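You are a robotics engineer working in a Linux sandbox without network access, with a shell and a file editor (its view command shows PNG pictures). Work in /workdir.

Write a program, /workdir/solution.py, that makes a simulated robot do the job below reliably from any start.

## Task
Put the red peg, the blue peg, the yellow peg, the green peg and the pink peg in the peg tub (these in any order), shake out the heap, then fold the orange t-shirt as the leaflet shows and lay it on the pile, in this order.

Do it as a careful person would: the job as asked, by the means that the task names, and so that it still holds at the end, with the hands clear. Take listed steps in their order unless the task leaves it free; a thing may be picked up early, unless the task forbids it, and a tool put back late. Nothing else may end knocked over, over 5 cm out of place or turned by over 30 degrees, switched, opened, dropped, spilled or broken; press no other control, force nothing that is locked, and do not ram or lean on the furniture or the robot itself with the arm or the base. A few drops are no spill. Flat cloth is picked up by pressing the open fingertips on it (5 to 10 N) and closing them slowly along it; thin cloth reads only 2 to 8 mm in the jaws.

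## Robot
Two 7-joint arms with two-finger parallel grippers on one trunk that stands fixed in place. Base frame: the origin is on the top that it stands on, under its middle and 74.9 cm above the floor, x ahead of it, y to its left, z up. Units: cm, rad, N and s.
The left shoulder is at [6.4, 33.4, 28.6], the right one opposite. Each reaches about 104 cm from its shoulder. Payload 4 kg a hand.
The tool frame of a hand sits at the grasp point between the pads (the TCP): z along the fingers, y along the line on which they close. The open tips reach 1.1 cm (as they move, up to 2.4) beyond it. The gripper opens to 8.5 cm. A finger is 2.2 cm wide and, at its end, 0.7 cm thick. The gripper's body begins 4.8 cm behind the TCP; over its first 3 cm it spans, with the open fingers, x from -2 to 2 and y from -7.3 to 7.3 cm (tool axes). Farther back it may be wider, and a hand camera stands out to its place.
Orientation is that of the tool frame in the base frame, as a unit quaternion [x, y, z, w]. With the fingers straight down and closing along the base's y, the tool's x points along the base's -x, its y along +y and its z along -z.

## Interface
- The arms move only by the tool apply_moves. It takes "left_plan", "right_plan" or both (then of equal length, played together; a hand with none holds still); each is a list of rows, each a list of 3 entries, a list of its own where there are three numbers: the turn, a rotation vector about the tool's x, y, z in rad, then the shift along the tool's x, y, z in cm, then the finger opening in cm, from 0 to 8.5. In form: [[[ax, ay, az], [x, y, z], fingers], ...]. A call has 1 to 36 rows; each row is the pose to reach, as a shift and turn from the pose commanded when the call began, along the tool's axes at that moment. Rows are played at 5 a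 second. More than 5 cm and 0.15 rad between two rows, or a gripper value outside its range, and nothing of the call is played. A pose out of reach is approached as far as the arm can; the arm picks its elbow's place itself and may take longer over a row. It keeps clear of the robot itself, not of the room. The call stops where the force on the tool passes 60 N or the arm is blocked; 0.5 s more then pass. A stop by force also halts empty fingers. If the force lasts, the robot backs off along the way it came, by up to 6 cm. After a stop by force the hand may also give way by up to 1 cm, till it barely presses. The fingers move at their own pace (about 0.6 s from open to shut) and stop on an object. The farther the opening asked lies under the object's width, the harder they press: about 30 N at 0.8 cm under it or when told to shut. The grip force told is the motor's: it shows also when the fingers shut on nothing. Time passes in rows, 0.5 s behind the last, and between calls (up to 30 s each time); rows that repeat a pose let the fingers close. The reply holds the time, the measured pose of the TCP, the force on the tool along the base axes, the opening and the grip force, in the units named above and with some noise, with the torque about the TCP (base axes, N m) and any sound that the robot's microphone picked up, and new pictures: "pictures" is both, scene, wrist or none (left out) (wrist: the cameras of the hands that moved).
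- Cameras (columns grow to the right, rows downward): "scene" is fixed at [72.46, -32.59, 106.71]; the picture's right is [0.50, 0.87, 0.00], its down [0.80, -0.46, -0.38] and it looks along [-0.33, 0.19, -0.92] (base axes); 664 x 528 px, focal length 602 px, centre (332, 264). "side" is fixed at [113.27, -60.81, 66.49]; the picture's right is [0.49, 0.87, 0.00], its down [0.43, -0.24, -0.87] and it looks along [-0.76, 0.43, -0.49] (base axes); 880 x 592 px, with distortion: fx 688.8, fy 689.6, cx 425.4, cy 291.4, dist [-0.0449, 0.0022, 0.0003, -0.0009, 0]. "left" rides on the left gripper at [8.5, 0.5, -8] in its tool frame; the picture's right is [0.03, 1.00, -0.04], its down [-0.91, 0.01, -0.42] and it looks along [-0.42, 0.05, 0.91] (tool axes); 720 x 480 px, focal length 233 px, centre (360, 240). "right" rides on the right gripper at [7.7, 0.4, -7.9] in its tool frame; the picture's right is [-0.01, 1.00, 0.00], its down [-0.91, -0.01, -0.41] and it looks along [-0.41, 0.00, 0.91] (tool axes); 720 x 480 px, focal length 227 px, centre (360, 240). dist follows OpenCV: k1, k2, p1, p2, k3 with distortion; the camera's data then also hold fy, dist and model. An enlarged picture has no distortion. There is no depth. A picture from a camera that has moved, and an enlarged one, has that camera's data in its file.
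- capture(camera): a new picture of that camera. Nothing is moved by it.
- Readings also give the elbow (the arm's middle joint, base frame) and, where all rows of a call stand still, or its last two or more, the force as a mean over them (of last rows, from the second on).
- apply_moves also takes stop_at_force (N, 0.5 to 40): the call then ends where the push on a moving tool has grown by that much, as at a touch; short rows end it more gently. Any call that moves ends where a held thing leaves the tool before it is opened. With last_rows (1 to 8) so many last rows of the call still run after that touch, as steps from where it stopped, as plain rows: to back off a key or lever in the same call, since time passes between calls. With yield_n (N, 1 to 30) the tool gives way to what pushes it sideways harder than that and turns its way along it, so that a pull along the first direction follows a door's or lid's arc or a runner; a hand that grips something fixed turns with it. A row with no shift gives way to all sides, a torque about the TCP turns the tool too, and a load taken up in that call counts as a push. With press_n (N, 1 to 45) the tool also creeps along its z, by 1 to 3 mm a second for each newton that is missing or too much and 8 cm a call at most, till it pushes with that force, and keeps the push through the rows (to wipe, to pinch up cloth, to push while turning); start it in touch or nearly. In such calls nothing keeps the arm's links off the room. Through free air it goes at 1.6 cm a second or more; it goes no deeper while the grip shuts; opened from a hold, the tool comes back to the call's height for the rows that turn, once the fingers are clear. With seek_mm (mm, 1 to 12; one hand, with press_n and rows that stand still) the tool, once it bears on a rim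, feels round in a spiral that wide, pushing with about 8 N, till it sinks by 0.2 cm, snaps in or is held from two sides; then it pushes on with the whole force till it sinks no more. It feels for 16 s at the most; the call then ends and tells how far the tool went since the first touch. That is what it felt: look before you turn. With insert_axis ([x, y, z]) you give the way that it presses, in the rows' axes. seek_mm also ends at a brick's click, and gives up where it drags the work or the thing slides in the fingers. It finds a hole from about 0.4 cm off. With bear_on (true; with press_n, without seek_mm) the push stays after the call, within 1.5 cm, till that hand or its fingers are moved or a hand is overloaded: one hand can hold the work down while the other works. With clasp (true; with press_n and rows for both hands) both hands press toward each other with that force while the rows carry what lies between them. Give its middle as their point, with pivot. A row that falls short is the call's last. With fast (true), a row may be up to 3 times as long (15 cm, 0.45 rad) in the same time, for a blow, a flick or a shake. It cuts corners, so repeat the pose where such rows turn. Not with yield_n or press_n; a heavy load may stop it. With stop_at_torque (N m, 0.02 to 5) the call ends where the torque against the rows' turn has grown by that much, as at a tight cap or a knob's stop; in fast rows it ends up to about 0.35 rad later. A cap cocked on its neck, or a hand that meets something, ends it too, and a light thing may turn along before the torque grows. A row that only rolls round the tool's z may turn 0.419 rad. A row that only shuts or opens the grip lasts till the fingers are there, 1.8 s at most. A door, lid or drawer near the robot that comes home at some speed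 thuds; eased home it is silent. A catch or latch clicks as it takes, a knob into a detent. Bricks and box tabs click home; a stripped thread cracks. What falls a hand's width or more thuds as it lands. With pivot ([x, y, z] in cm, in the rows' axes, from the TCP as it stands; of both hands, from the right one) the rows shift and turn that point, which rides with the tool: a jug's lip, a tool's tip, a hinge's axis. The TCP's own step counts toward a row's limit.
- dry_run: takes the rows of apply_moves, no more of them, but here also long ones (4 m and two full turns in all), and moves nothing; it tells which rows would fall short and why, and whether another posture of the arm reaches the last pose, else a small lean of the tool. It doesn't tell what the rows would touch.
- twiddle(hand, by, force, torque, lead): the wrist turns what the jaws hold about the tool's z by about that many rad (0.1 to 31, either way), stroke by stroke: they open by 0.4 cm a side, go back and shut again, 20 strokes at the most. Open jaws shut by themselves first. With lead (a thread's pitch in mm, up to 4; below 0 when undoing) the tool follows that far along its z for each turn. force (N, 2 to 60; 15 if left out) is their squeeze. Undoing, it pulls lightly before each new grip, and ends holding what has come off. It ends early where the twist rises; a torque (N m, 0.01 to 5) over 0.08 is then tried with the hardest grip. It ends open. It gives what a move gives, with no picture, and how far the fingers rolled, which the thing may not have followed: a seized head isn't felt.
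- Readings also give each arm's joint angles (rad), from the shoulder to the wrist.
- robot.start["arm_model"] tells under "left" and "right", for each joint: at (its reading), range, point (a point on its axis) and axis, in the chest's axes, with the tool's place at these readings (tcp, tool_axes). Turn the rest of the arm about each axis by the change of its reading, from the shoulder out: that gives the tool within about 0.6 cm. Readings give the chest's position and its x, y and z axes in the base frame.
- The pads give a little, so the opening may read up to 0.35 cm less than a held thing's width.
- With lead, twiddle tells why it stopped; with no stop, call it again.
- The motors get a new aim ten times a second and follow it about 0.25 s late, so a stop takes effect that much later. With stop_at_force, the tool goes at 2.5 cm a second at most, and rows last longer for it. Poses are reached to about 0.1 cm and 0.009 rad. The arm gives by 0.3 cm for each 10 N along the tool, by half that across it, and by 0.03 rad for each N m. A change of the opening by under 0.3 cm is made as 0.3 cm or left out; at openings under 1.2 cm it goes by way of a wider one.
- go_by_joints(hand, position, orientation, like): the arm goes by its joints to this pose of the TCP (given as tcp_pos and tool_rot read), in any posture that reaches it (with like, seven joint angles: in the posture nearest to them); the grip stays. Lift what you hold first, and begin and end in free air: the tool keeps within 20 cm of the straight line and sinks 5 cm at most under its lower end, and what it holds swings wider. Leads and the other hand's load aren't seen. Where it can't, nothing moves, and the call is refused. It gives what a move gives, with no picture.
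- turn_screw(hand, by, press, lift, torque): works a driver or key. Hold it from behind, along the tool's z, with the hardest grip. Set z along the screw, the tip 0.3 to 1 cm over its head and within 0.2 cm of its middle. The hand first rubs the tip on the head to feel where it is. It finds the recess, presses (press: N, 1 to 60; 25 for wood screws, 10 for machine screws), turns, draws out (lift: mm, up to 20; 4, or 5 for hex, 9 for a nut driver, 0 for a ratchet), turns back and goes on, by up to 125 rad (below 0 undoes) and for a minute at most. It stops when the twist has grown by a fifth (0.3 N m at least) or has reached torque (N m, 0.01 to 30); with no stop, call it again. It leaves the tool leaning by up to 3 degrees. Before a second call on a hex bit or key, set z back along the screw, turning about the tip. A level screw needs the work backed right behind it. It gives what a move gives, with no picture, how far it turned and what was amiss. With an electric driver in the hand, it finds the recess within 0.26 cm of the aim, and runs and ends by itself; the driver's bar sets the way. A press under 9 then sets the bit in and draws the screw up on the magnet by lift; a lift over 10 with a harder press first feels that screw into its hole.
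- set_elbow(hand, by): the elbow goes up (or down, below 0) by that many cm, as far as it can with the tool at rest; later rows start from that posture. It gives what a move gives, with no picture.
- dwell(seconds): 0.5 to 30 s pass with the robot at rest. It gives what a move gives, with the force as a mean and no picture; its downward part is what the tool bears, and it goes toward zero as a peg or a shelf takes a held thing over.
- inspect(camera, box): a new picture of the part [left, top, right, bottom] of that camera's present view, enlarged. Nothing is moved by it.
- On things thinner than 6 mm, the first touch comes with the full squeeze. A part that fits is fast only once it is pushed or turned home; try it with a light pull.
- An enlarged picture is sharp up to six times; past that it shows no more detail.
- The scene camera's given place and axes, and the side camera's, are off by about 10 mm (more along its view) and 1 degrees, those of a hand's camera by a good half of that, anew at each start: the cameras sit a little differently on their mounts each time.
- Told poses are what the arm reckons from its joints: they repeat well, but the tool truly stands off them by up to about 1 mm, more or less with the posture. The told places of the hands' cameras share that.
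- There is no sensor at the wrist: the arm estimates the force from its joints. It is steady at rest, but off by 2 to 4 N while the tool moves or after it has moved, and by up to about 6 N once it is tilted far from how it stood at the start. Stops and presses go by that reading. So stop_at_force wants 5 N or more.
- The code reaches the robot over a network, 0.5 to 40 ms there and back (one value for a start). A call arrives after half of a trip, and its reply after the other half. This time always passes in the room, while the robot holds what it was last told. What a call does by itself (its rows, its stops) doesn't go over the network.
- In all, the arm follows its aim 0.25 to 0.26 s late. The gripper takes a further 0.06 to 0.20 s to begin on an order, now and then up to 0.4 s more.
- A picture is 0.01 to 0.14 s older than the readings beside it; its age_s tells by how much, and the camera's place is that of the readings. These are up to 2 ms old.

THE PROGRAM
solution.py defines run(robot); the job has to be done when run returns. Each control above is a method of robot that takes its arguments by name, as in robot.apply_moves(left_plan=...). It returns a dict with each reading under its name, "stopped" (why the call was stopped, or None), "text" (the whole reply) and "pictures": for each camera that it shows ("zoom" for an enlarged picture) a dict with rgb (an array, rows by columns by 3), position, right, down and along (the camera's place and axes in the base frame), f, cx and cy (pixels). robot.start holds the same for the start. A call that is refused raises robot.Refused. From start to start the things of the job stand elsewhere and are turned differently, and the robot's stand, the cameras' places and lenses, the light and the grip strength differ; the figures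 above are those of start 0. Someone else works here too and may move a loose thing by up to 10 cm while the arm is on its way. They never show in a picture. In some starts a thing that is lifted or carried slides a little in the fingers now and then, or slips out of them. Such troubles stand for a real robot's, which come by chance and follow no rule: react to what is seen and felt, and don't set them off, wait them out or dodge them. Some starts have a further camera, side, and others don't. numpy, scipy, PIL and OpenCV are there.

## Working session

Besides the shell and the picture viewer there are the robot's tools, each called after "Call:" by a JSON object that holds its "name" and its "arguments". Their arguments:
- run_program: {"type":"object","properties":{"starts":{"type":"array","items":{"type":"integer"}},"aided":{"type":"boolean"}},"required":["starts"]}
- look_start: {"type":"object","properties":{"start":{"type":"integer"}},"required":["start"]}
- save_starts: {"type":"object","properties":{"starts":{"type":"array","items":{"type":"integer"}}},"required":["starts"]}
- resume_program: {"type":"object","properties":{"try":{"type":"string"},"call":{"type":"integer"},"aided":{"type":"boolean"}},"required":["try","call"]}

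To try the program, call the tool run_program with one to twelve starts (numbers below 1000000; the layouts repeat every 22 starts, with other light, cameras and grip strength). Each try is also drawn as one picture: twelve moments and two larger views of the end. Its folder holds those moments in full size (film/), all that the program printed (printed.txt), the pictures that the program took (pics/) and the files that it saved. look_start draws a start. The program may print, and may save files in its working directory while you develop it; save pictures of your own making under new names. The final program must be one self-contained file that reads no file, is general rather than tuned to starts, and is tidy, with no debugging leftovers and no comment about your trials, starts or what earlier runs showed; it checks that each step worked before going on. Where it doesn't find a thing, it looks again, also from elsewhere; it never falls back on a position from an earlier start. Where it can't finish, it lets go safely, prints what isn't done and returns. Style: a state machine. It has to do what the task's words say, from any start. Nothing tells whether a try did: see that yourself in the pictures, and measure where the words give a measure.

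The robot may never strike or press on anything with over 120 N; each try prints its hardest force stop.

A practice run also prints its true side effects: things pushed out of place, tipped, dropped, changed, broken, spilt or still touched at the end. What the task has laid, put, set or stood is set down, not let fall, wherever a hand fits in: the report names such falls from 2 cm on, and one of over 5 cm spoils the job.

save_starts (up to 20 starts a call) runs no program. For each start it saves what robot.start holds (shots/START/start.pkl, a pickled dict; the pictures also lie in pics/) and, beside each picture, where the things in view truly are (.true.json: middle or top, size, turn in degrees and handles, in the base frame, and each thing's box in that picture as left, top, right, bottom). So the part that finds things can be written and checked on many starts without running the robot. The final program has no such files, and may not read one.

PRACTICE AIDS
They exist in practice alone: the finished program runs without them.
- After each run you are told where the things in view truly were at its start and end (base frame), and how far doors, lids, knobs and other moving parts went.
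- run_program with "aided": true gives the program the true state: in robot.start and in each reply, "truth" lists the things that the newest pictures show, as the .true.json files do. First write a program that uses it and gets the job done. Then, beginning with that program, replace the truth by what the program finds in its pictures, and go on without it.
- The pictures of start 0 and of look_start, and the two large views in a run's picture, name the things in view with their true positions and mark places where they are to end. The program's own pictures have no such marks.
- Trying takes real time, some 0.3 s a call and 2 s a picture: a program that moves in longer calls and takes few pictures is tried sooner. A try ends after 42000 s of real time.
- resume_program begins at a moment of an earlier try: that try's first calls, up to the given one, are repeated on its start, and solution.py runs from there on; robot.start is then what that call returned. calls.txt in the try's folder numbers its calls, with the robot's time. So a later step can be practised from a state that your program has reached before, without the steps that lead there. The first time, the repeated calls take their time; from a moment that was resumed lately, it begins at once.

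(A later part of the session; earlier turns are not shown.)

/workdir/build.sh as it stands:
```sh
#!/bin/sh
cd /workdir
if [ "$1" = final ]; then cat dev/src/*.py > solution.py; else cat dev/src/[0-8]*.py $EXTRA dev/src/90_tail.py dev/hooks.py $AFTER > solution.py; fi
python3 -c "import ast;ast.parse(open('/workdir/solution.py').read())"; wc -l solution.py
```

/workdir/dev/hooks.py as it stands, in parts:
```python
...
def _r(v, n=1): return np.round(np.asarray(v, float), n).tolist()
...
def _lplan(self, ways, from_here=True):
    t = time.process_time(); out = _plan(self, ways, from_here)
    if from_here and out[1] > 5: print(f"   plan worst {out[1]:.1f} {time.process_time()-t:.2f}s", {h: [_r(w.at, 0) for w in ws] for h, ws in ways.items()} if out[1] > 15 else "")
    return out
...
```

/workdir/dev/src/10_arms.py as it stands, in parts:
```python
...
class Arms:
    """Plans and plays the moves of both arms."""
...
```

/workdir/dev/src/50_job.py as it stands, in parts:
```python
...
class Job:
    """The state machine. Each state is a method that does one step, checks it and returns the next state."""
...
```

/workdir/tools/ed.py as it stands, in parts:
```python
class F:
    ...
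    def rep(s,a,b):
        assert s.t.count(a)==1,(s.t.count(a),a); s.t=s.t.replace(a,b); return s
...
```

```bash
cd /workdir && cat dev/src/70_fold.py dev/src/90_tail.py; cat tools/ed.py tools/rep.sh tools/cl.sh tools/seq.py tools/pick.py
```

```text
    # ---- folding

    def fold_sides(self):
        """Fold each side over by its hem corner and by its sleeve's seam, so that the sleeve lies back on it."""
        cloth, shirt, frame = self.cloth, self.shirt, self.frame
        self.done("shake out the heap")
        self.visits["lay"] = 0
        if not self.again("fold", 4):
            return self.stop
        foot = np.mean([shirt.edge(frame.world((5, 0)), side * frame.left) for side in (1, -1)], 0)
        axis = unit(frame.world(shirt.collar(frame).mean(0)) - foot)
        self.frame = frame = Frame(foot - 5 * axis, float(angle_of(axis)))
        for k, side in enumerate((1, -1)):
            shirt, inward = self.see_shirt() if k else shirt, -side * frame.left
            sleeve = min(17.0, side * frame.local(shirt.edge(frame.world((33, 0)), -inward))[1] - 1.3)
            seam = Spot(frame.world((33, side * sleeve)), inward, 3.0)
            hem = self.corner_spot(shirt.corners(frame, deg(135))[k], frame.ahead, inward)
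            folds = []
            for spot, crease, stroke in ((cloth.level_spot(seam, seam.at + inward), 8.8, 1.0), (hem, 9.1, 3.5)):
                ahead, left = frame.local(spot.bite)
                folds.append(Fold(spot, frame.world((ahead, 2 * side * crease - left)), 1.0, stroke))
            together, singly = cloth.folders(folds), [cloth.folders([fold]) for fold in folds]
            for _, work in [together] if together[0] < singly[0][0] + singly[1][0] + 10 else singly:
                cloth.fold(work)
        return self.fold_hem

    def fold_hem(self):
        """Check the strip that the sides have left, and fold its hem up to the collar."""
        self.fallback = self.fold_hem
        shirt = self.see_shirt()
        frame, size = shirt.rectangle(self.frame.angle)
        if size[0] < FOLDED[0] + 4:
            return self.check_packet
        self.measures = dict(length=size[0], width=size[1], out=shirt.sticks_out(frame, size), off=self.frame.local(frame.origin)[1], **{f"w{v}": norm(shirt.edge(frame.world((v - 21, 0)), frame.left) - shirt.edge(frame.world((v - 21, 0)), -frame.left)) for v in (3, 20, 35)})  # DEV
        if not (self.good_enough(abs(size[1] - FOLDED[1]) - 2.2, NECK[0] - 2.5 - size[0], shirt.sticks_out(frame, size) - 2.5)
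                and self.again("fold the hem", 7)):
            return self.shake_out
        crease, folds = size[0] / 2 - FOLDED[0] - 0.8, []
        for side in (1, -1):
            spot = Spot(shirt.edge(frame.world((0, CARRY * side)), -frame.ahead) + 0.9 * frame.ahead, frame.ahead, 3.8, deg(30), 0.1)
            spot = self.cloth.level_spot(spot, spot.at + frame.ahead)
            ahead, left = frame.local(spot.bite)
            folds.append(Fold(spot, frame.world((2 * crease - ahead, left)), 1.8, 4.5))
        self.cloth.fold(self.cloth.folders(folds)[1])
        self.frame = frame
        self.laid = frame.world([(-4, 13), (25, 13), (25, -13), (-4, -13)])
        return self.check_packet

    def good_enough(self, *excesses):
        """Whether no measure is over its limit; the last attempt at folding is judged less strictly."""
        return max(excesses) < (0.0 if self.visits["fold"] < 3 else 1.5)

    def check_packet(self):
        """Check the folded shirt, wherever it lies."""
        self.fallback = self.check_packet
        shirt = self.see_shirt(0.8)
        if self.on_pile().mean() > 0.1:
            return self.check_pile
        self.frame, size = shirt.rectangle(self.frame.angle)
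        self.measures = dict(length=size[0], width=size[1], out=shirt.sticks_out(self.frame, size), fill=shirt.area / size.prod())  # DEV
        neat = self.good_enough(*np.abs(size - FOLDED) - 2.2, shirt.sticks_out(self.frame, size) - 1.6)
        if neat and not shirt.face_up:
            return self.fetch_pile if self.again("fetch the pile", 7) else self.give_up
        self.after_pile = self.shake_out
        return self.return_pile

    # ---- the pile

    def on_pile(self):
        """Which of the shirt's points lie over the pile."""
        return (np.abs(self.room.pile.local(self.shirt.points)) < np.divide(PILE, 2)).all(1)

    def see_pile(self):
        """Look for the pile where it should stand, then where it came from, till it shows in the middle of a view."""
        room = self.room
        expected = aimed = room.pile
        for height in (36.0, 44.0, 40.0, 52.0, 44.0):
            view = self.look(aimed.corners((36, 32)), height, 16.0)
            pile = find_pile(view, room)
            if not pile:
                shirt = Shirt(view, room, Grid(aimed, (40, 40), 0.25), PILE_TOP + 1.2)
                pile = shirt.found and shirt.face_up and abs(shirt.area - 400) < 100 and shirt.rectangle(aimed.angle)[0]
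            if not pile:
                aimed = self.mover.came_from if aimed is expected and self.mover.came_from else expected
                continue
            room.pile = Frame(pile.origin, aimed.angle + wrap(pile.angle - aimed.angle, math.pi))
            room.update()
            if norm(pile.origin - aimed.origin) < 7:
                return room.pile
            aimed = room.pile
        raise Trouble("the pile is not to be seen")

    def closed_end(self, side):
        """The spots at which the hands take the folded shirt."""
        frame, spots = self.frame, {}
        for hand in HANDS:
            left = SIDE[hand] * side
            end = self.shirt.edge(frame.world((0, left * CARRY)), -frame.ahead)
            spots[hand] = Spot(end + frame.ahead, frame.ahead, 5.5, deg(30), 0.15, 0.45)
        return spots

    def carry(self, spots, pile):
        """The ways of the hands that lift the folded shirt by its closed end and lay it on a pile, turned over."""
        left, right = (spots[hand].bite for hand in HANDS)
        middle, angle, span, ahead = (left + right) / 2, float(angle_of(left - right)), norm(left - right), self.frame.ahead
        side, table = -np.sign(across(ahead) @ (left - right)), self.room.table
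        stops = [(xyz(middle + v * ahead, table + z), angle, span) for v, z in ((0, 0), (4.5, 8), (13, 19), (14, 30))]
        shorter = FOLDED[0] - np.ptp(self.shirt.outline @ ahead)
        stops += [(xyz(pile.world((v + shorter / 2, 0)), table + PILE_TOP + z), pile.angle + side * math.pi / 2, span - 0.2)
                  for v, z in LAY_ON_PILE]
        return {hand: path[:-2] + [replace(way, jaws=pile.angle, slack=deg(45), cant=deg(16)) for way in path[-2:]]
                for hand, path in self.cloth.abreast(*stops).items()}

    def carrying_cost(self, side, pile):
        spots = self.closed_end(-side)
        _, worst, total = self.arms.plan({hand: [self.cloth.over_spot(spots[hand], 0.0), *path]
                                          for hand, path in self.carry(spots, pile).items()}, from_here=False)
        return worst + 0.5 * total

    def fetch_pile(self):
        """Slide the pile to where both hands can lay the shirt on it, if they can't where it stands."""
        pile = self.see_pile()
        self.home = self.home or pile
        stands = sorted(self.layout.pile_stands(5, walk(self.shirt.outline, 5.0)[0]), key=lambda stand: stand[0])
        with self.room.without_pile():
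            stands = sorted(((cost + self.carrying_cost(side, stand) + 8 * sum(stand.near(tried) for tried in self.stands_tried), stand)
                             for cost, stand, side in stands), key=lambda stand: stand[0])
        least, stand = np.inf, pile
        for cost, other in stands:
            if cost < least and not other.near(pile):
                cost += 1.5 * self.mover.plan(other)[0]
            if cost < least:
                least, stand = cost, other
        self.stands_tried.append(stand)
        if not stand.near(pile):
            self.mover.slide(stand)
            self.see_pile()
        return self.lay_on_pile

    def lay_on_pile(self):
        """Lift the folded shirt by its closed end and lay it down the other way, so that it is turned over."""
        cloth, pile = self.cloth, self.room.pile
        self.frame = self.see_shirt(0.8).rectangle(self.frame.angle)[0]
        spots = self.closed_end(-min((1, -1), key=lambda side: self.carrying_cost(side, pile)))
        ways = self.carry(spots, pile)
        cloth.pinch(spots, ways, 15.0)
        self.laid = pile.corners((32, 28))
        cloth.lay(ways, 4.5, (3.0, 0.12))
        self.stands_tried.clear()
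        return self.check_pile

    def check_pile(self):
        """Check that the shirt lies neatly on the pile, with its edges on the pile's and its print on top."""
        pile, shirt = self.room.pile, self.see_shirt(PILE_TOP + 1.2)
        frame, size = shirt.rectangle(pile.angle)
        off_edges = np.abs(pile.local(frame.corners(size)) - pile.local(pile.corners(PILE))).max()
        self.measures = dict(length=size[0], width=size[1], dv=pile.local(frame.origin)[0], du=pile.local(frame.origin)[1], turn=math.degrees(frame.angle - pile.angle), edges=off_edges, out=shirt.sticks_out(frame, size), fill=shirt.area / size.prod())  # DEV
        neat = shirt.face_up and max(*np.abs(size - PILE), off_edges) < 2.4 and shirt.sticks_out(frame, size) < 1.5
        if neat:
            self.done("fold the t-shirt", "lay it neatly on the pile")
        elif self.visits["fold"] < 3 and self.again("take back", 4):
            return self.take_back
        self.after_pile = self.stop
        return self.return_pile

    def take_back(self):
        """Lift the shirt off the pile and put it down where it was folded, to begin anew."""
        arms, cloth, room = self.arms, self.cloth, self.room
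        points = self.shirt.points[self.shirt.grid.depth(self.shirt.mask)[self.shirt.mask] > 3]
        spot = Spot(points[np.argmin(norm(points - room.pile.origin))], room.pile.ahead, 5.0, thickness=0.5)
        spot = cloth.level_spot(spot, self.shirt.centre)
        ways = [Way(xyz(xy, room.table + z)) for xy, z in ((spot.at, 42), (self.frame.origin, 42), (self.frame.origin, 6))]
        hand = min(HANDS, key=lambda h: arms.cost({h: [cloth.over_spot(spot, 0.0), *ways]}))
        cloth.pinch({hand: spot}, {hand: ways}, 18.0)
        self.laid = self.frame.corners((36, 36))
        arms.go({hand: ways})
        cloth.check_held([hand])
        cloth.let_go([hand], 5.5)
        return self.check_packet

    def return_pile(self):
        """Slide the pile back to where it stood, and see that it stands there."""
        self.fallback = self.return_pile
        if self.home and self.visits.get("return the pile"):
            self.see_pile()
        if self.home and not self.room.pile.near(self.home, 3.0, deg(15)) and self.again("return the pile", 4):
            self.mover.slide(self.home)
            return self.return_pile
        if self.visits.pop("return the pile", 0) > 4:
            self.undone.append("put the pile back in its place")
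        self.fallback = self.after_pile
        return self.after_pile


def run(robot):
    Job(robot).run()
class F:
    def __init__(s,n): import glob; s.p=glob.glob(f'/workdir/dev/src/{n}_*.py')[0] if n[0].isdigit() else '/workdir/'+n; s.t=open(s.p).read()
    def rep(s,a,b):
        assert s.t.count(a)==1,(s.t.count(a),a); s.t=s.t.replace(a,b); return s
    def between(s,a,b,new):
        i=s.t.index(a); j=s.t.index(b,i) if b else len(s.t); s.t=s.t[:i]+new+s.t[j:]; return s
    def __enter__(s): return s
    def __exit__(s,e,*a):
        if e is None: open(s.p,'w').write(s.t)
#!/bin/sh
# compact report of a run: tools/rep.sh RUN [pattern]
for d in $(ls -d /workdir/runs/$(printf %03d $1)_start* | sort -V); do echo "## ${d##*start}"; grep -E "${2:-!!|REFUSED|^[a-z_]+: |^Not|END|Error|^   M |plan worst (1[5-9]|[2-9][0-9])}" $d/log.txt | grep -v TOUCH | sed -E 's/\[[0-9]+s\] t=[0-9.]+ //; s/^ +//; s/ qL.*//' | cut -c1-${W:-230}; done
#!/bin/bash
# cl.sh RUN start:from-to ...
r=$(printf %03d $1); shift
for a in "$@"; do s=${a%%:*}; x=${a#*:}; echo "## $s"; awk -v a=${x%-*} -v b=${x#*-} '{ if (match($0,/^   c[0-9]+/)) n=substr($1,2)+0; if (n>=a && n<=b && $0 !~ /^==/) print }' /workdir/runs/${r}_start$s/log.txt | sed -E 's/\[[0-9]+s\] t=[0-9.]+ //; s/^ +//; s/ qL.*//; s/apply_m/m/; s/# open.*//; s/ sw[0-5]\b//g' | cut -c1-${W:-200}; done
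"""tools/seq.py RUN starts...: a row of small top views per start"""
import sys; sys.path.insert(0,'/workdir/tools')
from pk import *
run=int(sys.argv[1]); rows=[]; N=int(os.environ.get('N',12)); C=float(os.environ.get('C',0.4))
for s in map(int,sys.argv[2:]):
    ims=[]
    for d in zooms(run,s):
        if d['state'] in ('shake_out','trail','lay_on_pile','slide_pile','see_pile') and not os.environ.get('ALL'): continue
        im,px=ortho(d,np.mean(d['mem']['job']['laid'],0),(64,64),C/2,0.3); im=cv2.resize(im,None,fx=.5,fy=.5,interpolation=cv2.INTER_AREA)
        label(im,f"{s}:{int(d['file'][-7:-4])} {d['state'][:5]}"); ims.append(im)
    rows+=ims+[ims[0]*0]*(-len(ims)%N) if ims else []
sheet(rows,'/workdir/view/a.png',N)
"""tools/pick.py RUN start:call ... -> larger top views"""
import sys; sys.path.insert(0,'/workdir/tools')
from pk import *
run=int(sys.argv[1]); ims=[]; C=float(os.environ.get('C',0.125)); Z=float(os.environ.get('Z',56))
for a in sys.argv[2:]:
    p=list(map(int,a.split(':'))); r,s,c=([run]+p)[-3:]
    d=load(f"/workdir/runs/{r:03d}_start{s}/p{c:03d}.pkl"); t=d['truth'].get('orange t-shirt')
    im,px=ortho(d,t['centre'] if t else np.mean(d['mem']['job']['laid'],0),(Z,Z),C,t['centre'][2] if t else 0.3)
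    label(im,f"{a} {d['state']} "+(f"open {t['lies_open']} top {t['top_z']-d['mem']['room']['table']:.1f}" if t else '')); ims.append(im)
sheet(ims,'/workdir/view/a.png',int(os.environ.get('N',4)))
```

```bash
cd /workdir && python3 - <<'E'
import sys; sys.path.insert(0,'tools')
from ed import F
with F('dev/hooks.py') as f:
    f.rep("[_r(w.at, 0) for w in ws]","[_r(w.at, 0) for w in ws if w]")
open('dev/cap.py','w').write('''

# ======== development cap
class _Cap(BaseException): pass
_logged2 = Arms.call
def _capped(self, control, **kw):
    if _S["t"] > 600: raise RuntimeError("CAP")
    return _logged2(self, control, **kw)
Arms.call = _capped
_again = Job.again
Job.again = lambda self, what, most: _again(self, what, 0 if what == "take back" else most)
''')
E
AFTER=dev/cap.py ./build.sh
```

```text
2101 solution.py
```

Call:
{"name": "run_program", "arguments": {"starts": [0,2,3,4,5,6,7,8,9,10,11,13], "aided": true}}

```text
start 0: the program ran to its end; ended at 446 s after 232 calls; force stops 0; side effects: none; picture: runs/029_start0/film.png
truly, at the start (base frame, cm): red peg middle [23.7, -23.7, 0.6], turned 100.0 degrees; peg tub inside top [27.8, -11.7, 0.4], turned 6.0 degrees; blue peg middle [15.6, -24.2, -0.3], turned -77.0 degrees; yellow peg middle [34.5, -22.8, 0.6], turned 97.0 degrees; green peg middle [16.5, -35.7, -0.3], turned 150.0 degrees; pink peg middle [33.1, -36.8, 0.6], turned 125.0 degrees; orange t-shirt middle [62.1, -2.2, 2.3], its own corners (two of the hem, then the upper outer ends) [[66.6, -8.8, -0.7], [62.1, -3.0, -0.7], [68.0, 7.1, -0.8], [58.3, -10.8, -0.8]], the middle of its top edge [59.8, 6.2, -0.4], 21% lying open; peg tub middle [27.8, -11.7, 1.8], turned 6.0 degrees; folding leaflet middle [51.6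, 24.7, 12.4], turned 7.0 degrees; peg board middle [28.9, -21.6, -0.4], turned 6.0 degrees
truly, at the end (base frame, cm): red peg middle [31.6, -11.3, 1.0], turned 98.0 degrees; peg tub inside top [27.8, -11.7, 0.4], turned 6.0 degrees; blue peg middle [27.9, -11.9, 1.0], turned -83.0 degrees; yellow peg middle [24.3, -11.8, 1.0], turned 94.0 degrees; green peg middle [26.0, -11.8, 1.0], turned -84.0 degrees; pink peg middle [30.2, -11.2, 1.2], turned 101.0 degrees; orange t-shirt middle [96.5, -13.7, 5.6], its own corners (two of the hem, then the upper outer ends) [[86.4, -6.4, 4.8], [101.0, -1.8, 4.9], [101.2, -9.2, 6.0], [93.0, -14.0, 6.6]], the middle of its top edge [90.6, -4.7, 4.4], 27% lying open; folding leaflet middle [51.6, 24.7, 12.4], turned 7.0 degrees

start 2: the program ran to its end; ended at 551 s after 301 calls; force stops 0; side effects: none; picture: runs/029_start2/film.png
truly, at the start (base frame, cm): red peg middle [21.2, -16.1, 1.2], turned 96.0 degrees; peg tub inside top [26.3, -4.5, 1.0], turned 2.0 degrees; blue peg middle [26.6, -15.7, 1.2], turned 90.0 degrees; yellow peg middle [12.3, -22.4, 0.3], turned -63.0 degrees; green peg middle [23.3, -25.8, 1.2], turned 86.0 degrees; pink peg middle [29.2, -30.4, 1.2], turned -139.0 degrees; orange t-shirt middle [53.8, 4.0, 2.9], its own corners (two of the hem, then the upper outer ends) [[56.1, -3.6, -0.2], [53.6, 3.3, -0.2], [62.3, 11.1, -0.2], [47.6, -3.1, -0.2]], the middle of its top edge [54.1, 12.7, 0.2], 21% lying open; folding leaflet middle [42.3, 27.5, 13.0], turned 6.0 degrees; peg tub middle [26.3, -4.5, 2.4], turned 2.0 degrees
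truly, at the end (base frame, cm): red peg middle [22.7, -4.9, 1.6], turned 92.0 degrees; peg tub inside top [26.3, -4.5, 1.0], turned 2.0 degrees; blue peg middle [29.6, -4.3, 1.6], turned 92.0 degrees; yellow peg middle [27.8, -4.6, 1.6], turned -87.0 degrees; green peg middle [26.1, -4.6, 1.6], turned 93.0 degrees; pink peg middle [24.3, -4.5, 1.6], turned -88.0 degrees; orange t-shirt middle [84.0, -14.1, 6.0], its own corners (two of the hem, then the upper outer ends) [[75.5, -5.5, 1.4], [92.5, -11.7, 5.4], [91.2, -10.9, 5.8], [86.3, -6.6, 5.7]], the middle of its top edge [88.8, -2.0, 5.0], 32% lying open; folding leaflet middle [42.3, 27.5, 13.0], turned 6.0 degrees

start 3: the program ran to its end; ended at 602 s after 312 calls; force stops 0; side effects: wa pile board is still touched; wa pile is still touched; wa tee is still touched; picture: runs/029_start3/film.png
truly, at the start (base frame, cm): red peg middle [23.1, -24.8, 0.9], turned 99.0 degrees; peg tub inside top [27.5, -12.9, 0.7], turned 5.0 degrees; blue peg middle [15.6, -30.9, 0.0], turned 156.0 degrees; yellow peg middle [33.9, -24.1, 0.9], turned 96.0 degrees; green peg middle [25.8, -34.3, 0.9], turned 89.0 degrees; pink peg middle [18.1, -38.7, 0.2], turned 62.0 degrees; orange t-shirt middle [59.0, -1.0, 2.6], its own corners (two of the hem, then the upper outer ends) [[59.5, -8.9, -0.4], [58.6, -1.7, -0.4], [68.8, 4.0, -0.5], [51.3, -6.5, -0.5]], the middle of its top edge [61.2, 7.4, -0.1], 21% lying open; folding leaflet middle [59.0, 23.3, 12.7], turned 0.0 degrees; peg tub middle [27.5, -12.9, 2.1], turned 5.0 degrees
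truly, at the end (base frame, cm): red peg middle [25.8, -12.6, 1.3], turned 97.0 degrees; peg tub inside top [27.5, -12.9, 0.7], turned 5.0 degrees; blue peg middle [24.0, -12.6, 1.3], turned -85.0 degrees; yellow peg middle [31.2, -12.5, 1.3], turned 93.0 degrees; green peg middle [27.7, -13.0, 1.3], turned 93.0 degrees; pink peg middle [29.4, -12.4, 1.5], turned 93.0 degrees; orange t-shirt middle [95.2, -14.0, 5.8], its own corners (two of the hem, then the upper outer ends) [[86.9, -8.1, 5.0], [99.3, -3.3, 1.3], [105.1, -8.4, 2.5], [87.6, -12.3, 6.6]], the middle of its top edge [91.7, -3.9, 4.9], 29% lying open; pile board middle [89.8, -12.4, -0.1], turned 17.0 degrees; folded blue t-shirt middle [92.4, -12.9, 1.5], turned 20.0 degrees; folded cream t-shirt middle [92.4, -13.2, 3.6], turned 22.0 degrees; folding leaflet middle [59.0, 23.3, 12.7], turned 0.0 degrees

start 4: the program ran to its end; ended at 408 s after 209 calls; force stops 0; side effects: none; picture: runs/029_start4/film.png
truly, at the start (base frame, cm): red peg middle [17.7, -20.1, 1.2], turned 91.0 degrees; peg tub inside top [23.7, -8.9, 1.0], turned -3.0 degrees; blue peg middle [23.1, -20.1, 1.2], turned 85.0 degrees; yellow peg middle [28.5, -21.0, 1.2], turned 88.0 degrees; green peg middle [10.7, -18.5, 0.3], turned 103.0 degrees; pink peg middle [27.5, -34.4, 1.2], turned -128.0 degrees; orange t-shirt middle [63.2, -1.9, 2.9], its own corners (two of the hem, then the upper outer ends) [[63.6, -9.8, -0.2], [62.9, -2.6, -0.2], [73.1, 2.9, -0.2], [55.5, -7.3, -0.2]], the middle of its top edge [65.6, 6.4, 0.2], 21% lying open; peg tub middle [23.7, -8.9, 2.4], turned -3.0 degrees; folding leaflet middle [65.9, 23.3, 12.9], turned 3.0 degrees
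truly, at the end (base frame, cm): red peg middle [20.0, -8.7, 1.6], turned 91.0 degrees; peg tub inside top [23.7, -8.9, 1.0], turned -3.0 degrees; blue peg middle [27.2, -8.9, 1.6], turned 87.0 degrees; yellow peg middle [23.6, -8.6, 1.6], turned 90.0 degrees; green peg middle [25.3, -8.6, 1.6], turned 88.0 degrees; pink peg middle [21.5, -9.1, 1.8], turned -89.0 degrees; orange t-shirt middle [90.1, -24.7, 6.0], its own corners (two of the hem, then the upper outer ends) [[85.5, -17.0, 6.1], [99.8, -22.0, 5.4], [101.0, -21.6, 5.8], [84.3, -21.4, 6.4]], the middle of its top edge [93.1, -12.8, 4.9], 32% lying open; folding leaflet middle [65.9, 23.3, 12.9], turned 3.0 degrees

start 5: the program ran to its end; ended at 505 s after 279 calls; force stops 0; side effects: none; picture: runs/029_start5/film.png
truly, at the start (base frame, cm): red peg middle [22.6, -22.3, 1.4], turned 101.0 degrees; peg tub inside top [26.7, -10.3, 1.2], turned 7.0 degrees; blue peg middle [15.4, -22.2, 0.5], turned 114.0 degrees; yellow peg middle [33.4, -21.4, 1.4], turned 98.0 degrees; green peg middle [20.4, -36.3, 1.2], turned -26.0 degrees; pink peg middle [32.4, -30.8, 1.4], turned 104.0 degrees; orange t-shirt middle [56.9, 0.5, 3.0], its own corners (two of the hem, then the upper outer ends) [[58.6, -7.3, 0.0], [56.6, -0.3, 0.0], [65.8, 6.9, 0.0], [50.1, -6.2, 0.0]], the middle of its top edge [57.7, 9.1, 0.4], 21% lying open; peg tub middle [26.7, -10.3, 2.6], turned 7.0 degrees; peg board middle [27.8, -20.2, 0.3], turned 7.0 degrees
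truly, at the end (base frame, cm): red peg middle [30.1, -9.8, 1.8], turned 94.0 degrees; peg tub inside top [26.6, -10.3, 1.2], turned 6.0 degrees; blue peg middle [26.4, -10.5, 1.8], turned 99.0 degrees; yellow peg middle [22.7, -10.7, 1.8], turned 99.0 degrees; green peg middle [24.6, -11.3, 2.1], turned -79.0 degrees; pink peg middle [28.4, -9.9, 1.8], turned 96.0 degrees; orange t-shirt middle [92.3, -10.4, 6.4], its own corners (two of the hem, then the upper outer ends) [[88.9, -2.8, 5.1], [100.3, -1.5, 5.1], [97.0, -9.0, 6.6], [86.7, -6.4, 6.6]], the middle of its top edge [95.5, 0.6, 5.1], 27% lying open; folding leaflet middle [61.1, 25.6, 13.1], turned 1.0 degrees

start 6: the program ran to its end; ended at 397 s after 213 calls; force stops 0; side effects: none; picture: runs/029_start6/film.png
truly, at the start (base frame, cm): red peg middle [18.6, -22.6, 1.5], turned 96.0 degrees; peg tub inside top [23.5, -10.9, 1.3], turned 2.0 degrees; blue peg middle [29.8, -37.3, 1.4], turned 75.0 degrees; yellow peg middle [29.4, -22.5, 1.5], turned 93.0 degrees; green peg middle [14.8, -38.2, 1.2], turned -119.0 degrees; pink peg middle [11.4, -14.6, 0.6], turned 75.0 degrees; orange t-shirt middle [59.3, -3.8, 3.1], its own corners (two of the hem, then the upper outer ends) [[63.1, -10.8, 0.1], [59.3, -4.5, 0.1], [66.2, 4.9, 0.1], [54.7, -12.0, 0.1]], the middle of its top edge [57.9, 4.8, 0.5], 21% lying open; folding leaflet middle [65.6, 23.1, 13.2], turned 6.0 degrees; peg tub middle [23.5, -10.9, 2.7], turned 2.0 degrees; peg board middle [24.0, -20.9, 0.4], turned 2.0 degrees; folded cream t-shirt middle [84.6, -21.7, 4.0], turned -19.0 degrees
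truly, at the end (base frame, cm): red peg middle [20.0, -11.1, 1.9], turned 97.0 degrees; peg tub inside top [23.5, -10.9, 1.3], turned 2.0 degrees; blue peg middle [25.8, -10.7, 1.9], turned 94.0 degrees; yellow peg middle [24.1, -11.1, 1.9], turned 98.0 degrees; green peg middle [21.7, -11.0, 1.9], turned -85.0 degrees; pink peg middle [27.3, -10.7, 1.9], turned 89.0 degrees; orange t-shirt middle [81.9, -22.9, 6.0], its own corners (two of the hem, then the upper outer ends) [[75.8, -16.3, 4.1], [95.0, -19.6, 5.4], [83.7, -19.4, 5.6], [72.8, -15.5, 4.3]], the middle of its top edge [85.3, -9.9, 5.0], 35% lying open; folding leaflet middle [65.6, 23.1, 13.2], turned 6.0 degrees

start 7: the program ran to its end; ended at 521 s after 262 calls; force stops 0; side effects: wa pile board was pushed out of place; picture: runs/029_start7/film.png
truly, at the start (base frame, cm): red peg middle [26.6, -38.3, 1.4], turned -149.0 degrees; peg tub inside top [26.9, -13.6, 1.2], turned 0.0 degrees; blue peg middle [26.9, -24.8, 1.4], turned 88.0 degrees; yellow peg middle [33.2, -39.1, 1.4], turned -34.0 degrees; green peg middle [16.3, -39.7, 0.7], turned -42.0 degrees; pink peg middle [13.8, -21.7, 0.5], turned 66.0 degrees; orange t-shirt middle [59.7, -5.2, 3.1], its own corners (two of the hem, then the upper outer ends) [[61.4, -12.9, 0.0], [59.4, -5.9, 0.0], [68.6, 1.3, 0.0], [53.0, -11.9, 0.0]], the middle of its top edge [60.5, 3.5, 0.4], 20% lying open; peg tub middle [26.9, -13.6, 2.6], turned 0.0 degrees; folding leaflet middle [62.5, 20.6, 13.2], turned 3.0 degrees
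truly, at the end (base frame, cm): red peg middle [26.6, -13.6, 1.8], turned -90.0 degrees; peg tub inside top [26.9, -13.6, 1.2], turned 0.0 degrees; blue peg middle [30.2, -13.5, 1.8], turned 89.0 degrees; yellow peg middle [28.6, -13.9, 1.8], turned -91.0 degrees; green peg middle [25.0, -13.3, 2.0], turned 88.0 degrees; pink peg middle [23.3, -13.6, 1.8], turned -90.0 degrees; orange t-shirt middle [91.2, -21.0, 6.0], its own corners (two of the hem, then the upper outer ends) [[82.4, -16.3, 5.3], [99.8, -15.6, 0.1], [97.8, -14.4, 3.6], [83.2, -17.1, 6.4]], the middle of its top edge [88.9, -7.5, 5.1], 31% lying open; folding leaflet middle [62.5, 20.6, 13.2], turned 3.0 degrees

start 8: the program ran to its end; ended at 474 s after 259 calls; force stops 0; side effects: none; picture: runs/029_start8/film.png
truly, at the start (base frame, cm): red peg middle [23.0, -15.8, 1.5], turned 100.0 degrees; peg tub inside top [27.1, -3.7, 1.3], turned 6.0 degrees; blue peg middle [16.7, -19.8, 0.6], turned -81.0 degrees; yellow peg middle [33.8, -14.9, 1.5], turned 97.0 degrees; green peg middle [32.3, -28.1, 1.5], turned 32.0 degrees; pink peg middle [17.2, -29.5, 0.6], turned -76.0 degrees; orange t-shirt middle [64.5, 9.2, 3.1], its own corners (two of the hem, then the upper outer ends) [[66.7, 1.6, 0.1], [64.3, 8.5, 0.1], [73.1, 16.2, 0.1], [58.2, 2.2, 0.1]], the middle of its top edge [64.9, 17.9, 0.5], 21% lying open; folding leaflet middle [51.0, 32.4, 13.2], turned 0.0 degrees; peg tub middle [27.1, -3.7, 2.7], turned 6.0 degrees; peg board middle [28.2, -13.7, 0.4], turned 6.0 degrees
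truly, at the end (base frame, cm): red peg middle [30.5, -3.5, 1.9], turned 96.0 degrees; peg tub inside top [27.1, -3.8, 1.3], turned 6.0 degrees; blue peg middle [27.1, -3.8, 1.9], turned -83.0 degrees; yellow peg middle [23.8, -4.3, 1.9], turned 95.0 degrees; green peg middle [28.6, -3.5, 1.9], turned 97.0 degrees; pink peg middle [25.3, -3.8, 1.9], turned -85.0 degrees; orange t-shirt middle [93.4, -9.2, 6.4], its own corners (two of the hem, then the upper outer ends) [[82.5, -5.7, 5.6], [95.5, 0.2, 5.9], [97.8, 0.2, 6.9], [85.7, -10.9, 6.3]], the middle of its top edge [87.1, 0.7, 5.2], 30% lying open; folding leaflet middle [51.0, 32.4, 13.2], turned 0.0 degrees

start 9: the program ran to its end; ended at 384 s after 211 calls; force stops 0; side effects: none; picture: runs/029_start9/film.png
truly, at the start (base frame, cm): red peg middle [18.4, -21.3, 0.9], turned 95.0 degrees; peg tub inside top [23.5, -9.7, 0.7], turned 1.0 degrees; blue peg middle [23.8, -20.9, 0.9], turned 89.0 degrees; yellow peg middle [8.2, -12.1, 0.0], turned -116.0 degrees; green peg middle [9.9, -23.0, 0.0], turned 136.0 degrees; pink peg middle [27.4, -30.6, 0.9], turned 98.0 degrees; orange t-shirt middle [54.4, 3.8, 2.6], its own corners (two of the hem, then the upper outer ends) [[56.3, -3.9, -0.4], [54.1, 3.1, -0.4], [63.2, 10.5, -0.5], [47.8, -3.0, -0.5]], the middle of its top edge [55.1, 12.5, -0.1], 20% lying open; peg tub middle [23.5, -9.7, 2.1], turned 1.0 degrees; folding leaflet middle [47.9, 28.4, 12.7], turned 2.0 degrees; peg board middle [23.8, -19.7, -0.1], turned 1.0 degrees
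truly, at the end (base frame, cm): red peg middle [20.2, -10.0, 1.3], turned 94.0 degrees; peg tub inside top [23.5, -9.7, 0.7], turned 1.0 degrees; blue peg middle [26.9, -9.7, 1.3], turned 93.0 degrees; yellow peg middle [23.7, -10.0, 1.3], turned -87.0 degrees; green peg middle [25.1, -9.6, 2.5], turned 91.0 degrees; pink peg middle [21.9, -9.6, 1.3], turned 90.0 degrees; orange t-shirt middle [90.9, -8.9, 5.9], its own corners (two of the hem, then the upper outer ends) [[84.3, -7.6, 6.3], [93.1, 3.5, 4.3], [93.9, -1.6, 5.6], [83.9, -10.0, 6.1]], the middle of its top edge [82.2, -0.4, 4.8], 29% lying open; folding leaflet middle [47.9, 28.4, 12.7], turned 2.0 degrees

start 10: the program ran to its end; ended at 496 s after 251 calls; force stops 0; side effects: wa pile board was pushed out of place; picture: runs/029_start10/film.png
truly, at the start (base frame, cm): red peg middle [20.1, -18.7, 1.4], turned 104.0 degrees; peg tub inside top [23.5, -6.4, 1.2], turned 10.0 degrees; blue peg middle [10.1, -9.7, 0.5], turned -104.0 degrees; yellow peg middle [30.8, -17.1, 1.4], turned 101.0 degrees; green peg middle [21.6, -33.1, 1.4], turned 119.0 degrees; pink peg middle [29.7, -31.3, 1.4], turned 44.0 degrees; orange t-shirt middle [57.7, 4.0, 3.1], its own corners (two of the hem, then the upper outer ends) [[61.0, -3.2, 0.0], [57.6, 3.3, 0.0], [65.2, 12.1, 0.0], [52.5, -3.8, 0.0]], the middle of its top edge [56.9, 12.7, 0.4], 20% lying open; folding leaflet middle [43.8, 28.2, 13.2], turned 5.0 degrees; peg tub middle [23.5, -6.4, 2.6], turned 10.0 degrees; peg board middle [25.2, -16.3, 0.4], turned 10.0 degrees
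truly, at the end (base frame, cm): red peg middle [27.1, -5.8, 1.8], turned 95.0 degrees; peg tub inside top [23.5, -6.4, 1.2], turned 10.0 degrees; blue peg middle [23.4, -6.5, 1.8], turned -78.0 degrees; yellow peg middle [20.1, -7.1, 1.8], turned 102.0 degrees; green peg middle [21.8, -6.7, 1.8], turned 99.0 degrees; pink peg middle [25.0, -5.7, 1.8], turned 101.0 degrees; orange t-shirt middle [84.0, -12.1, 6.6], its own corners (two of the hem, then the upper outer ends) [[80.7, -3.9, 5.7], [89.8, -5.6, 7.0], [87.2, -10.4, 6.9], [78.2, -7.7, 6.2]], the middle of its top edge [84.8, 0.1, 5.1], 23% lying open; folding leaflet middle [43.8, 28.2, 13.2], turned 5.0 degrees

start 11: the program ran to its end; ended at 602 s after 331 calls; force stops 0; side effects: none; picture: runs/029_start11/film.png
truly, at the start (base frame, cm): red peg middle [13.2, -18.8, 0.5], turned 103.0 degrees; peg tub inside top [24.8, -9.1, 1.2], turned 3.0 degrees; blue peg middle [25.3, -20.2, 1.4], turned 91.0 degrees; yellow peg middle [30.7, -20.6, 1.4], turned 94.0 degrees; green peg middle [22.2, -30.4, 1.4], turned 87.0 degrees; pink peg middle [30.3, -33.7, 1.4], turned -150.0 degrees; orange t-shirt middle [61.8, 0.4, 3.0], its own corners (two of the hem, then the upper outer ends) [[62.8, -7.5, 0.0], [61.5, -0.3, 0.0], [71.3, 6.0, 0.0], [54.5, -5.6, 0.0]], the middle of its top edge [63.5, 8.9, 0.4], 21% lying open; folding leaflet middle [58.7, 27.9, 13.1], turned -3.0 degrees; peg tub middle [24.8, -9.1, 2.6], turned 3.0 degrees; peg board middle [25.2, -19.0, 0.3], turned 3.0 degrees
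truly, at the end (base frame, cm): red peg middle [21.1, -9.2, 1.8], turned 92.0 degrees; peg tub inside top [24.8, -9.1, 1.2], turned 3.0 degrees; blue peg middle [22.6, -9.0, 1.9], turned 92.0 degrees; yellow peg middle [28.2, -9.3, 1.8], turned 93.0 degrees; green peg middle [24.8, -9.5, 1.8], turned 93.0 degrees; pink peg middle [26.4, -9.1, 1.8], turned -88.0 degrees; orange t-shirt middle [90.7, -24.5, 5.3], its own corners (two of the hem, then the upper outer ends) [[79.3, -17.6, 3.0], [93.6, -16.1, 6.0], [93.1, -22.1, 7.1], [81.6, -25.6, 4.2]], the middle of its top edge [86.0, -14.3, 5.1], 23% lying open; folded cream t-shirt middle [90.9, -16.8, 3.9], turned 27.0 degrees; folded blue t-shirt middle [91.6, -16.5, 1.8], turned 24.0 degrees; pile board middle [91.3, -16.7, 0.3], turned 26.0 degrees; folding leaflet middle [58.6, 28.0, 13.1], turned -3.0 degrees

start 13: the program ran to its end; ended at 600 s after 308 calls; force stops 0; side effects: wa tee is still touched; picture: runs/029_start13/film.png
truly, at the start (base frame, cm): red peg middle [19.2, -19.5, 1.4], turned 93.0 degrees; peg tub inside top [24.8, -8.1, 1.2], turned -1.0 degrees; blue peg middle [24.6, -19.3, 1.4], turned 87.0 degrees; yellow peg middle [30.0, -20.0, 1.4], turned 90.0 degrees; green peg middle [10.7, -22.5, 0.5], turned -122.0 degrees; pink peg middle [26.4, -32.7, 1.4], turned 157.0 degrees; orange t-shirt middle [53.9, -0.2, 3.1], its own corners (two of the hem, then the upper outer ends) [[55.0, -8.0, 0.0], [53.6, -0.9, 0.0], [63.3, 5.6, 0.0], [46.6, -6.2, 0.0]], the middle of its top edge [55.4, 8.4, 0.4], 21% lying open; folding leaflet middle [51.3, 25.2, 13.2], turned 2.0 degrees; peg board middle [24.6, -18.1, 0.4], turned -1.0 degrees; peg tub middle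 [24.8, -8.1, 2.6], turned -1.0 degrees
truly, at the end (base frame, cm): red peg middle [21.1, -8.1, 1.8], turned 90.0 degrees; peg tub inside top [24.8, -8.1, 1.2], turned -1.0 degrees; blue peg middle [28.3, -8.1, 1.8], turned 91.0 degrees; yellow peg middle [24.6, -8.1, 1.8], turned 91.0 degrees; green peg middle [26.2, -8.1, 1.8], turned -89.0 degrees; pink peg middle [22.5, -7.9, 2.0], turned -92.0 degrees; orange t-shirt middle [52.4, -15.3, 0.6], its own corners (two of the hem, then the upper outer ends) [[57.7, 10.1, 1.0], [77.9, -12.7, 0.1], [57.7, -39.7, 0.9], [33.4, -7.6, 2.1]], the middle of its top edge [46.2, -21.4, 0.6], 78% lying open; folding leaflet middle [51.3, 25.2, 13.2], turned 2.0 degrees; folded cream t-shirt middle [98.5, -13.3, 3.9], turned 7.0 degrees; pile board middle [99.0, -13.4, 0.4], turned 5.0 degrees; folded blue t-shirt middle [98.8, -13.1, 1.8], turned 4.0 degrees; peg tub middle [24.8, -8.1, 2.6], turned -1.0 degrees; peg board middle [24.6, -18.1, 0.4], turned -1.0 degrees
```

```bash
cd /workdir && W=190 tools/rep.sh 29 '!!|REFUSED|^[a-z_]+: |^Not|END|Error|^   M c[0-9]+ (fold|check)|plan worst (1[5-9]|[2-9][0-9])'
```

```text
## 0
M c180 fold_hem length=44.2 width=17.6 out=0.845 off=0.284 w3=18.2 w20=17.7 w35=16.3 at [48.0, 9.0] 293 open 0.5
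M c190 check_packet length=22.4 width=17.3 out=0.489 fill=0.942 at [61.0, -20.0] 290 open 0.25
fetch_pile: a move fell short
M c201 check_packet length=22.3 width=17.3 out=0.481 fill=0.943 at [61.0, -20.0] 290 open 0.25
M c223 check_pile length=21.9 width=18.8 dv=-0.839 du=-0.692 turn=-2.26 edges=1.69 out=1.28 fill=0.925 at [61.0, -20.0] 291 open 0.27
END t=446.3 real=2335 cpu=34
## 2
M c181 fold_hem length=39.7 width=18.7 out=4.74 off=-0.898 w3=15 w20=17.6 w35=18.7 at [62.0, 8.0] 250 open 0.51
M c256 fold_hem length=42.6 width=19.3 out=0.507 off=-0.0225 w3=17.6 w20=19.7 w35=18.8 at [57.0, 11.0] 255 open 0.52
plan worst 25.3 0.29s {'right': [[42.0, -44.0, 36.0], [52.0, -36.0, 28.0], [59.0, -24.0, 20.0], [64.0, -9.0, 13.0], [63.0, 9.0, 12.0], [63.0, 9.0, 5.0], [63.0, 9.0, 5.0], [63.0, 9.0, 5.0], [
plan worst 25.0 0.34s {'right': [[42.0, -44.0, 36.0], [52.0, -36.0, 28.0], [59.0, -24.0, 20.0], [64.0, -9.0, 13.0], [63.0, 9.0, 12.0], [63.0, 9.0, 8.0], [63.0, 9.0, 5.0], [63.0, 9.0, 5.0], [
plan worst 32.7 0.36s {'right': [[42.0, -44.0, 36.0], [52.0, -36.0, 28.0], [59.0, -24.0, 20.0], [64.0, -9.0, 13.0], [63.0, 9.0, 12.0], [63.0, 9.0, 8.0], [63.0, 9.0, 7.0], [63.0, 9.0, 5.0], [
M c266 check_packet length=23.1 width=20.1 out=0.533 fill=0.929 at [48.0, -22.0] 266 open 0.3
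M c289 check_pile length=24.5 width=19.2 dv=-0.241 du=1.6 turn=0.805 edges=1.91 out=0.464 fill=0.949 at [48.0, -22.0] 266 open 0.31
return_pile: a move fell short
END t=551.2 real=3268 cpu=39
## 3
M c177 fold_hem length=43 width=18.7 out=2.54 off=0.559 w3=15.9 w20=18.3 w35=19.5 at [50.0, 8.0] 276 open 0.5
M c268 fold_hem length=43.1 width=17.1 out=0.283 off=-0.0244 w3=15.2 w20=17.3 w35=17.7 at [77.0, -4.0] 209 open 0.47
plan worst 23.3 0.30s {'right': [[42.0, -44.0, 36.0], [53.0, -40.0, 28.0], [63.0, -33.0, 20.0], [72.0, -23.0, 15.0], [79.0, -10.0, 15.0], [79.0, -10.0, 5.0], [79.0, -10.0, 5.0], [79.0, -10.0
M c278 check_packet length=21 width=17.5 out=0.449 fill=0.948 at [48.0, -20.0] 211 open 0.24
M c301 check_pile length=22.2 width=19.8 dv=-0.793 du=-1.95 turn=-6.03 edges=3.53 out=1.06 fill=0.933 at [48.0, -20.0] 210 open 0.29
c305 apply_m32 L[78.7,-4.3,0.3] h94 l[24,-3] o0.0 F[-4,7,13] sw7 R[86.1,-22.9,-0.4] h90 l[12,7] o0.0 F[1,-8,1] sw1 !! right hand out of reach: row 26 (row 26: joint 4 at its end; short by 1.
if _S["t"] > 600: raise RuntimeError("CAP")
RuntimeError: CAP
END t=602.4 real=3409 cpu=38
## 4
M c166 fold_hem length=42.8 width=18.3 out=0.743 off=-0.184 w3=17.9 w20=18.9 w35=17.7 at [48.0, 2.0] 284 open 0.52
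M c176 check_packet length=22.8 width=18.5 out=0.513 fill=0.917 at [56.0, -29.0] 284 open 0.27
M c200 check_pile length=23.3 width=19.8 dv=-0.246 du=1.18 turn=6.2 edges=2.86 out=2.05 fill=0.938 at [56.0, -29.0] 284 open 0.32
Not done: fold the t-shirt; lay it neatly on the pile
END t=407.9 real=2182 cpu=26
## 5
M c236 fold_hem length=44 width=17.5 out=0.546 off=-0.728 w3=16.9 w20=17.5 w35=17.3 at [49.0, 8.0] 279 open 0.5
c237 apply_m15 L[42.6,7.8,5.9] h-172 l[19,1] o3.78 F[-0,-0,-0] sw5 R[54.9,9.4,5] h7 l[-0,-0] o3.78 F[1,1,1] sw8 !! left hand out of reach: row 15 (row 15: the arm would meet the other arm; s
M c246 check_packet length=21.7 width=17.9 out=0.5 fill=0.95 at [53.0, -23.0] 278 open 0.25
M c269 check_pile length=22.6 width=18.5 dv=-0.352 du=-0.53 turn=-4.13 edges=1.58 out=0.806 fill=0.943 at [53.0, -23.0] 279 open 0.27
END t=504.6 real=2842 cpu=34
## 6
M c168 fold_hem length=42.6 width=18.2 out=0.99 off=0.62 w3=15.1 w20=18.9 w35=17.7 at [51.0, 7.0] 267 open 0.5
M c178 check_packet length=22.4 width=19.3 out=0.845 fill=0.946 at [50.0, -25.0] 263 open 0.28
M c202 check_pile length=24.1 width=20.9 dv=0.103 du=1.46 turn=7.13 edges=3.86 out=1.63 fill=0.936 at [50.0, -24.0] 264 open 0.35
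Not done: fold the t-shirt; lay it neatly on the pile
END t=396.9 real=2209 cpu=25
## 7
c147 apply_m15 L[48.8,-2.4,10.2] h-11 l[16,-6] o3.65 F[-1,-0,-0] sw15 R[75.2,-8,7.1] h-11 l[19,-2] o3.6 F[0,-2,-1] sw9 !! left hand out of reach: row 14 (row 14: the arm would meet the other
M c214 fold_hem length=43.3 width=18.1 out=1.04 off=0.166 w3=16.7 w20=18.4 w35=17.8 at [57.0, -39.0] 92 open 0.51
M c224 check_packet length=22.8 width=18.5 out=0.382 fill=0.939 at [56.0, -8.0] 94 open 0.26
M c246 check_pile length=24.3 width=19.5 dv=-1.15 du=-1.52 turn=-4.82 edges=2.83 out=1.38 fill=0.927 at [56.0, -8.0] 94 open 0.32
Not done: fold the t-shirt; lay it neatly on the pile
END t=521.4 real=2983 cpu=33
## 8
M c214 fold_hem length=43.3 width=18.3 out=0.457 off=-0.273 w3=17.9 w20=18.6 w35=17.6 at [51.0, 13.0] 286 open 0.51
M c225 check_packet length=22.3 width=18 out=0.695 fill=0.932 at [59.0, -17.0] 286 open 0.26
M c249 check_pile length=23.6 width=19.9 dv=0.0719 du=-0.246 turn=-2 edges=1.14 out=0.967 fill=0.909 at [59.0, -17.0] 286 open 0.3
END t=473.7 real=2798 cpu=32
## 9
M c166 fold_hem length=43.1 width=16.8 out=0.704 off=0.204 w3=15.7 w20=17 w35=17.2 at [45.0, 11.0] 289 open 0.48
fold_hem: the cloth left the fingers
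M c179 check_packet length=22.5 width=18 out=0.615 fill=0.928 at [55.0, -19.0] 285 open 0.26
M c202 check_pile length=24.2 width=18.5 dv=-0.186 du=-0.897 turn=-3.96 edges=1.98 out=0.964 fill=0.921 at [55.0, -19.0] 285 open 0.3
END t=383.7 real=2169 cpu=27
## 10
M c197 fold_hem length=43.1 width=16.8 out=0.528 off=-0.0665 w3=15.4 w20=17.1 w35=16.9 at [52.0, -29.0] 89 open 0.46
M c207 check_packet length=22.1 width=16.8 out=0.458 fill=0.958 at [53.0, 1.0] 90 open 0.25
M c234 check_pile length=1.62 width=11 dv=-11.1 du=0.533 turn=-52.3 edges=26.4 out=7.09 fill=5.68 at [53.0, 1.0] 90 open 0.23
Not done: fold the t-shirt; lay it neatly on the pile
END t=495.5 real=2737 cpu=33
## 11
M c201 fold_hem length=43.8 width=17.6 out=0.499 off=0.0246 w3=17.2 w20=17.8 w35=17.4 at [48.0, 10.0] 282 open 0.51
c202 apply_m19 L[41.3,8.5,17.3] h-122 l[28,-2] o3.75 F[-1,-3,-3] sw1 R[53.6,11.3,10.9] h15 l[-0,-0] o3.73 F[-1,-0,2] sw4 !! left hand out of reach: row 13 (row 13: the arm would meet the oth
fold_hem: a move fell short
M c208 fold_hem length=43.8 width=17.7 out=0.579 off=0.00989 w3=17.1 w20=17.7 w35=17.5 at [48.0, 10.0] 282 open 0.51
M c218 check_packet length=22 width=17.4 out=0.605 fill=0.955 at [55.0, -21.0] 283 open 0.25
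plan worst 15.5 0.26s {'left': [[42.0, 44.0, 36.0], [51.0, 35.0, 30.0], [58.0, 23.0, 30.0], [61.0, 7.0, 23.0], [59.0, -10.0, 15.0], [59.0, -10.0, 5.0], [59.0, -10.0, 0.0], [60.0, -16.0, 8.0]
plan worst 18.0 0.25s {'right': [[49.0, -27.0, 36.0], [49.0, -23.0, 28.0], [49.0, -20.0, 21.0], [48.0, -17.0, 15.0], [47.0, -13.0, 15.0], [47.0, -13.0, 5.0], [47.0, -13.0, 5.0], [47.0, -13.0
lay_on_pile: a move fell short
M c244 check_pile length=20.4 width=16.4 dv=-3.39 du=2.7 turn=-15.2 edges=7.16 out=2.5 fill=0.92 at [55.0, -21.0] 284 open 0.24
return_pile: the pile is not to be seen
return_pile: the pile is not to be seen
return_pile: the pile is not to be seen
return_pile: the pile is not to be seen
return_pile: the pile is not to be seen
return_pile: the pile is not to be seen
if _S["t"] > 600: raise RuntimeError("CAP")
RuntimeError: CAP
END t=601.9 real=2855 cpu=38
## 13
if _S["t"] > 600: raise RuntimeError("CAP")
RuntimeError: CAP
END t=600.5 real=3833 cpu=34
```

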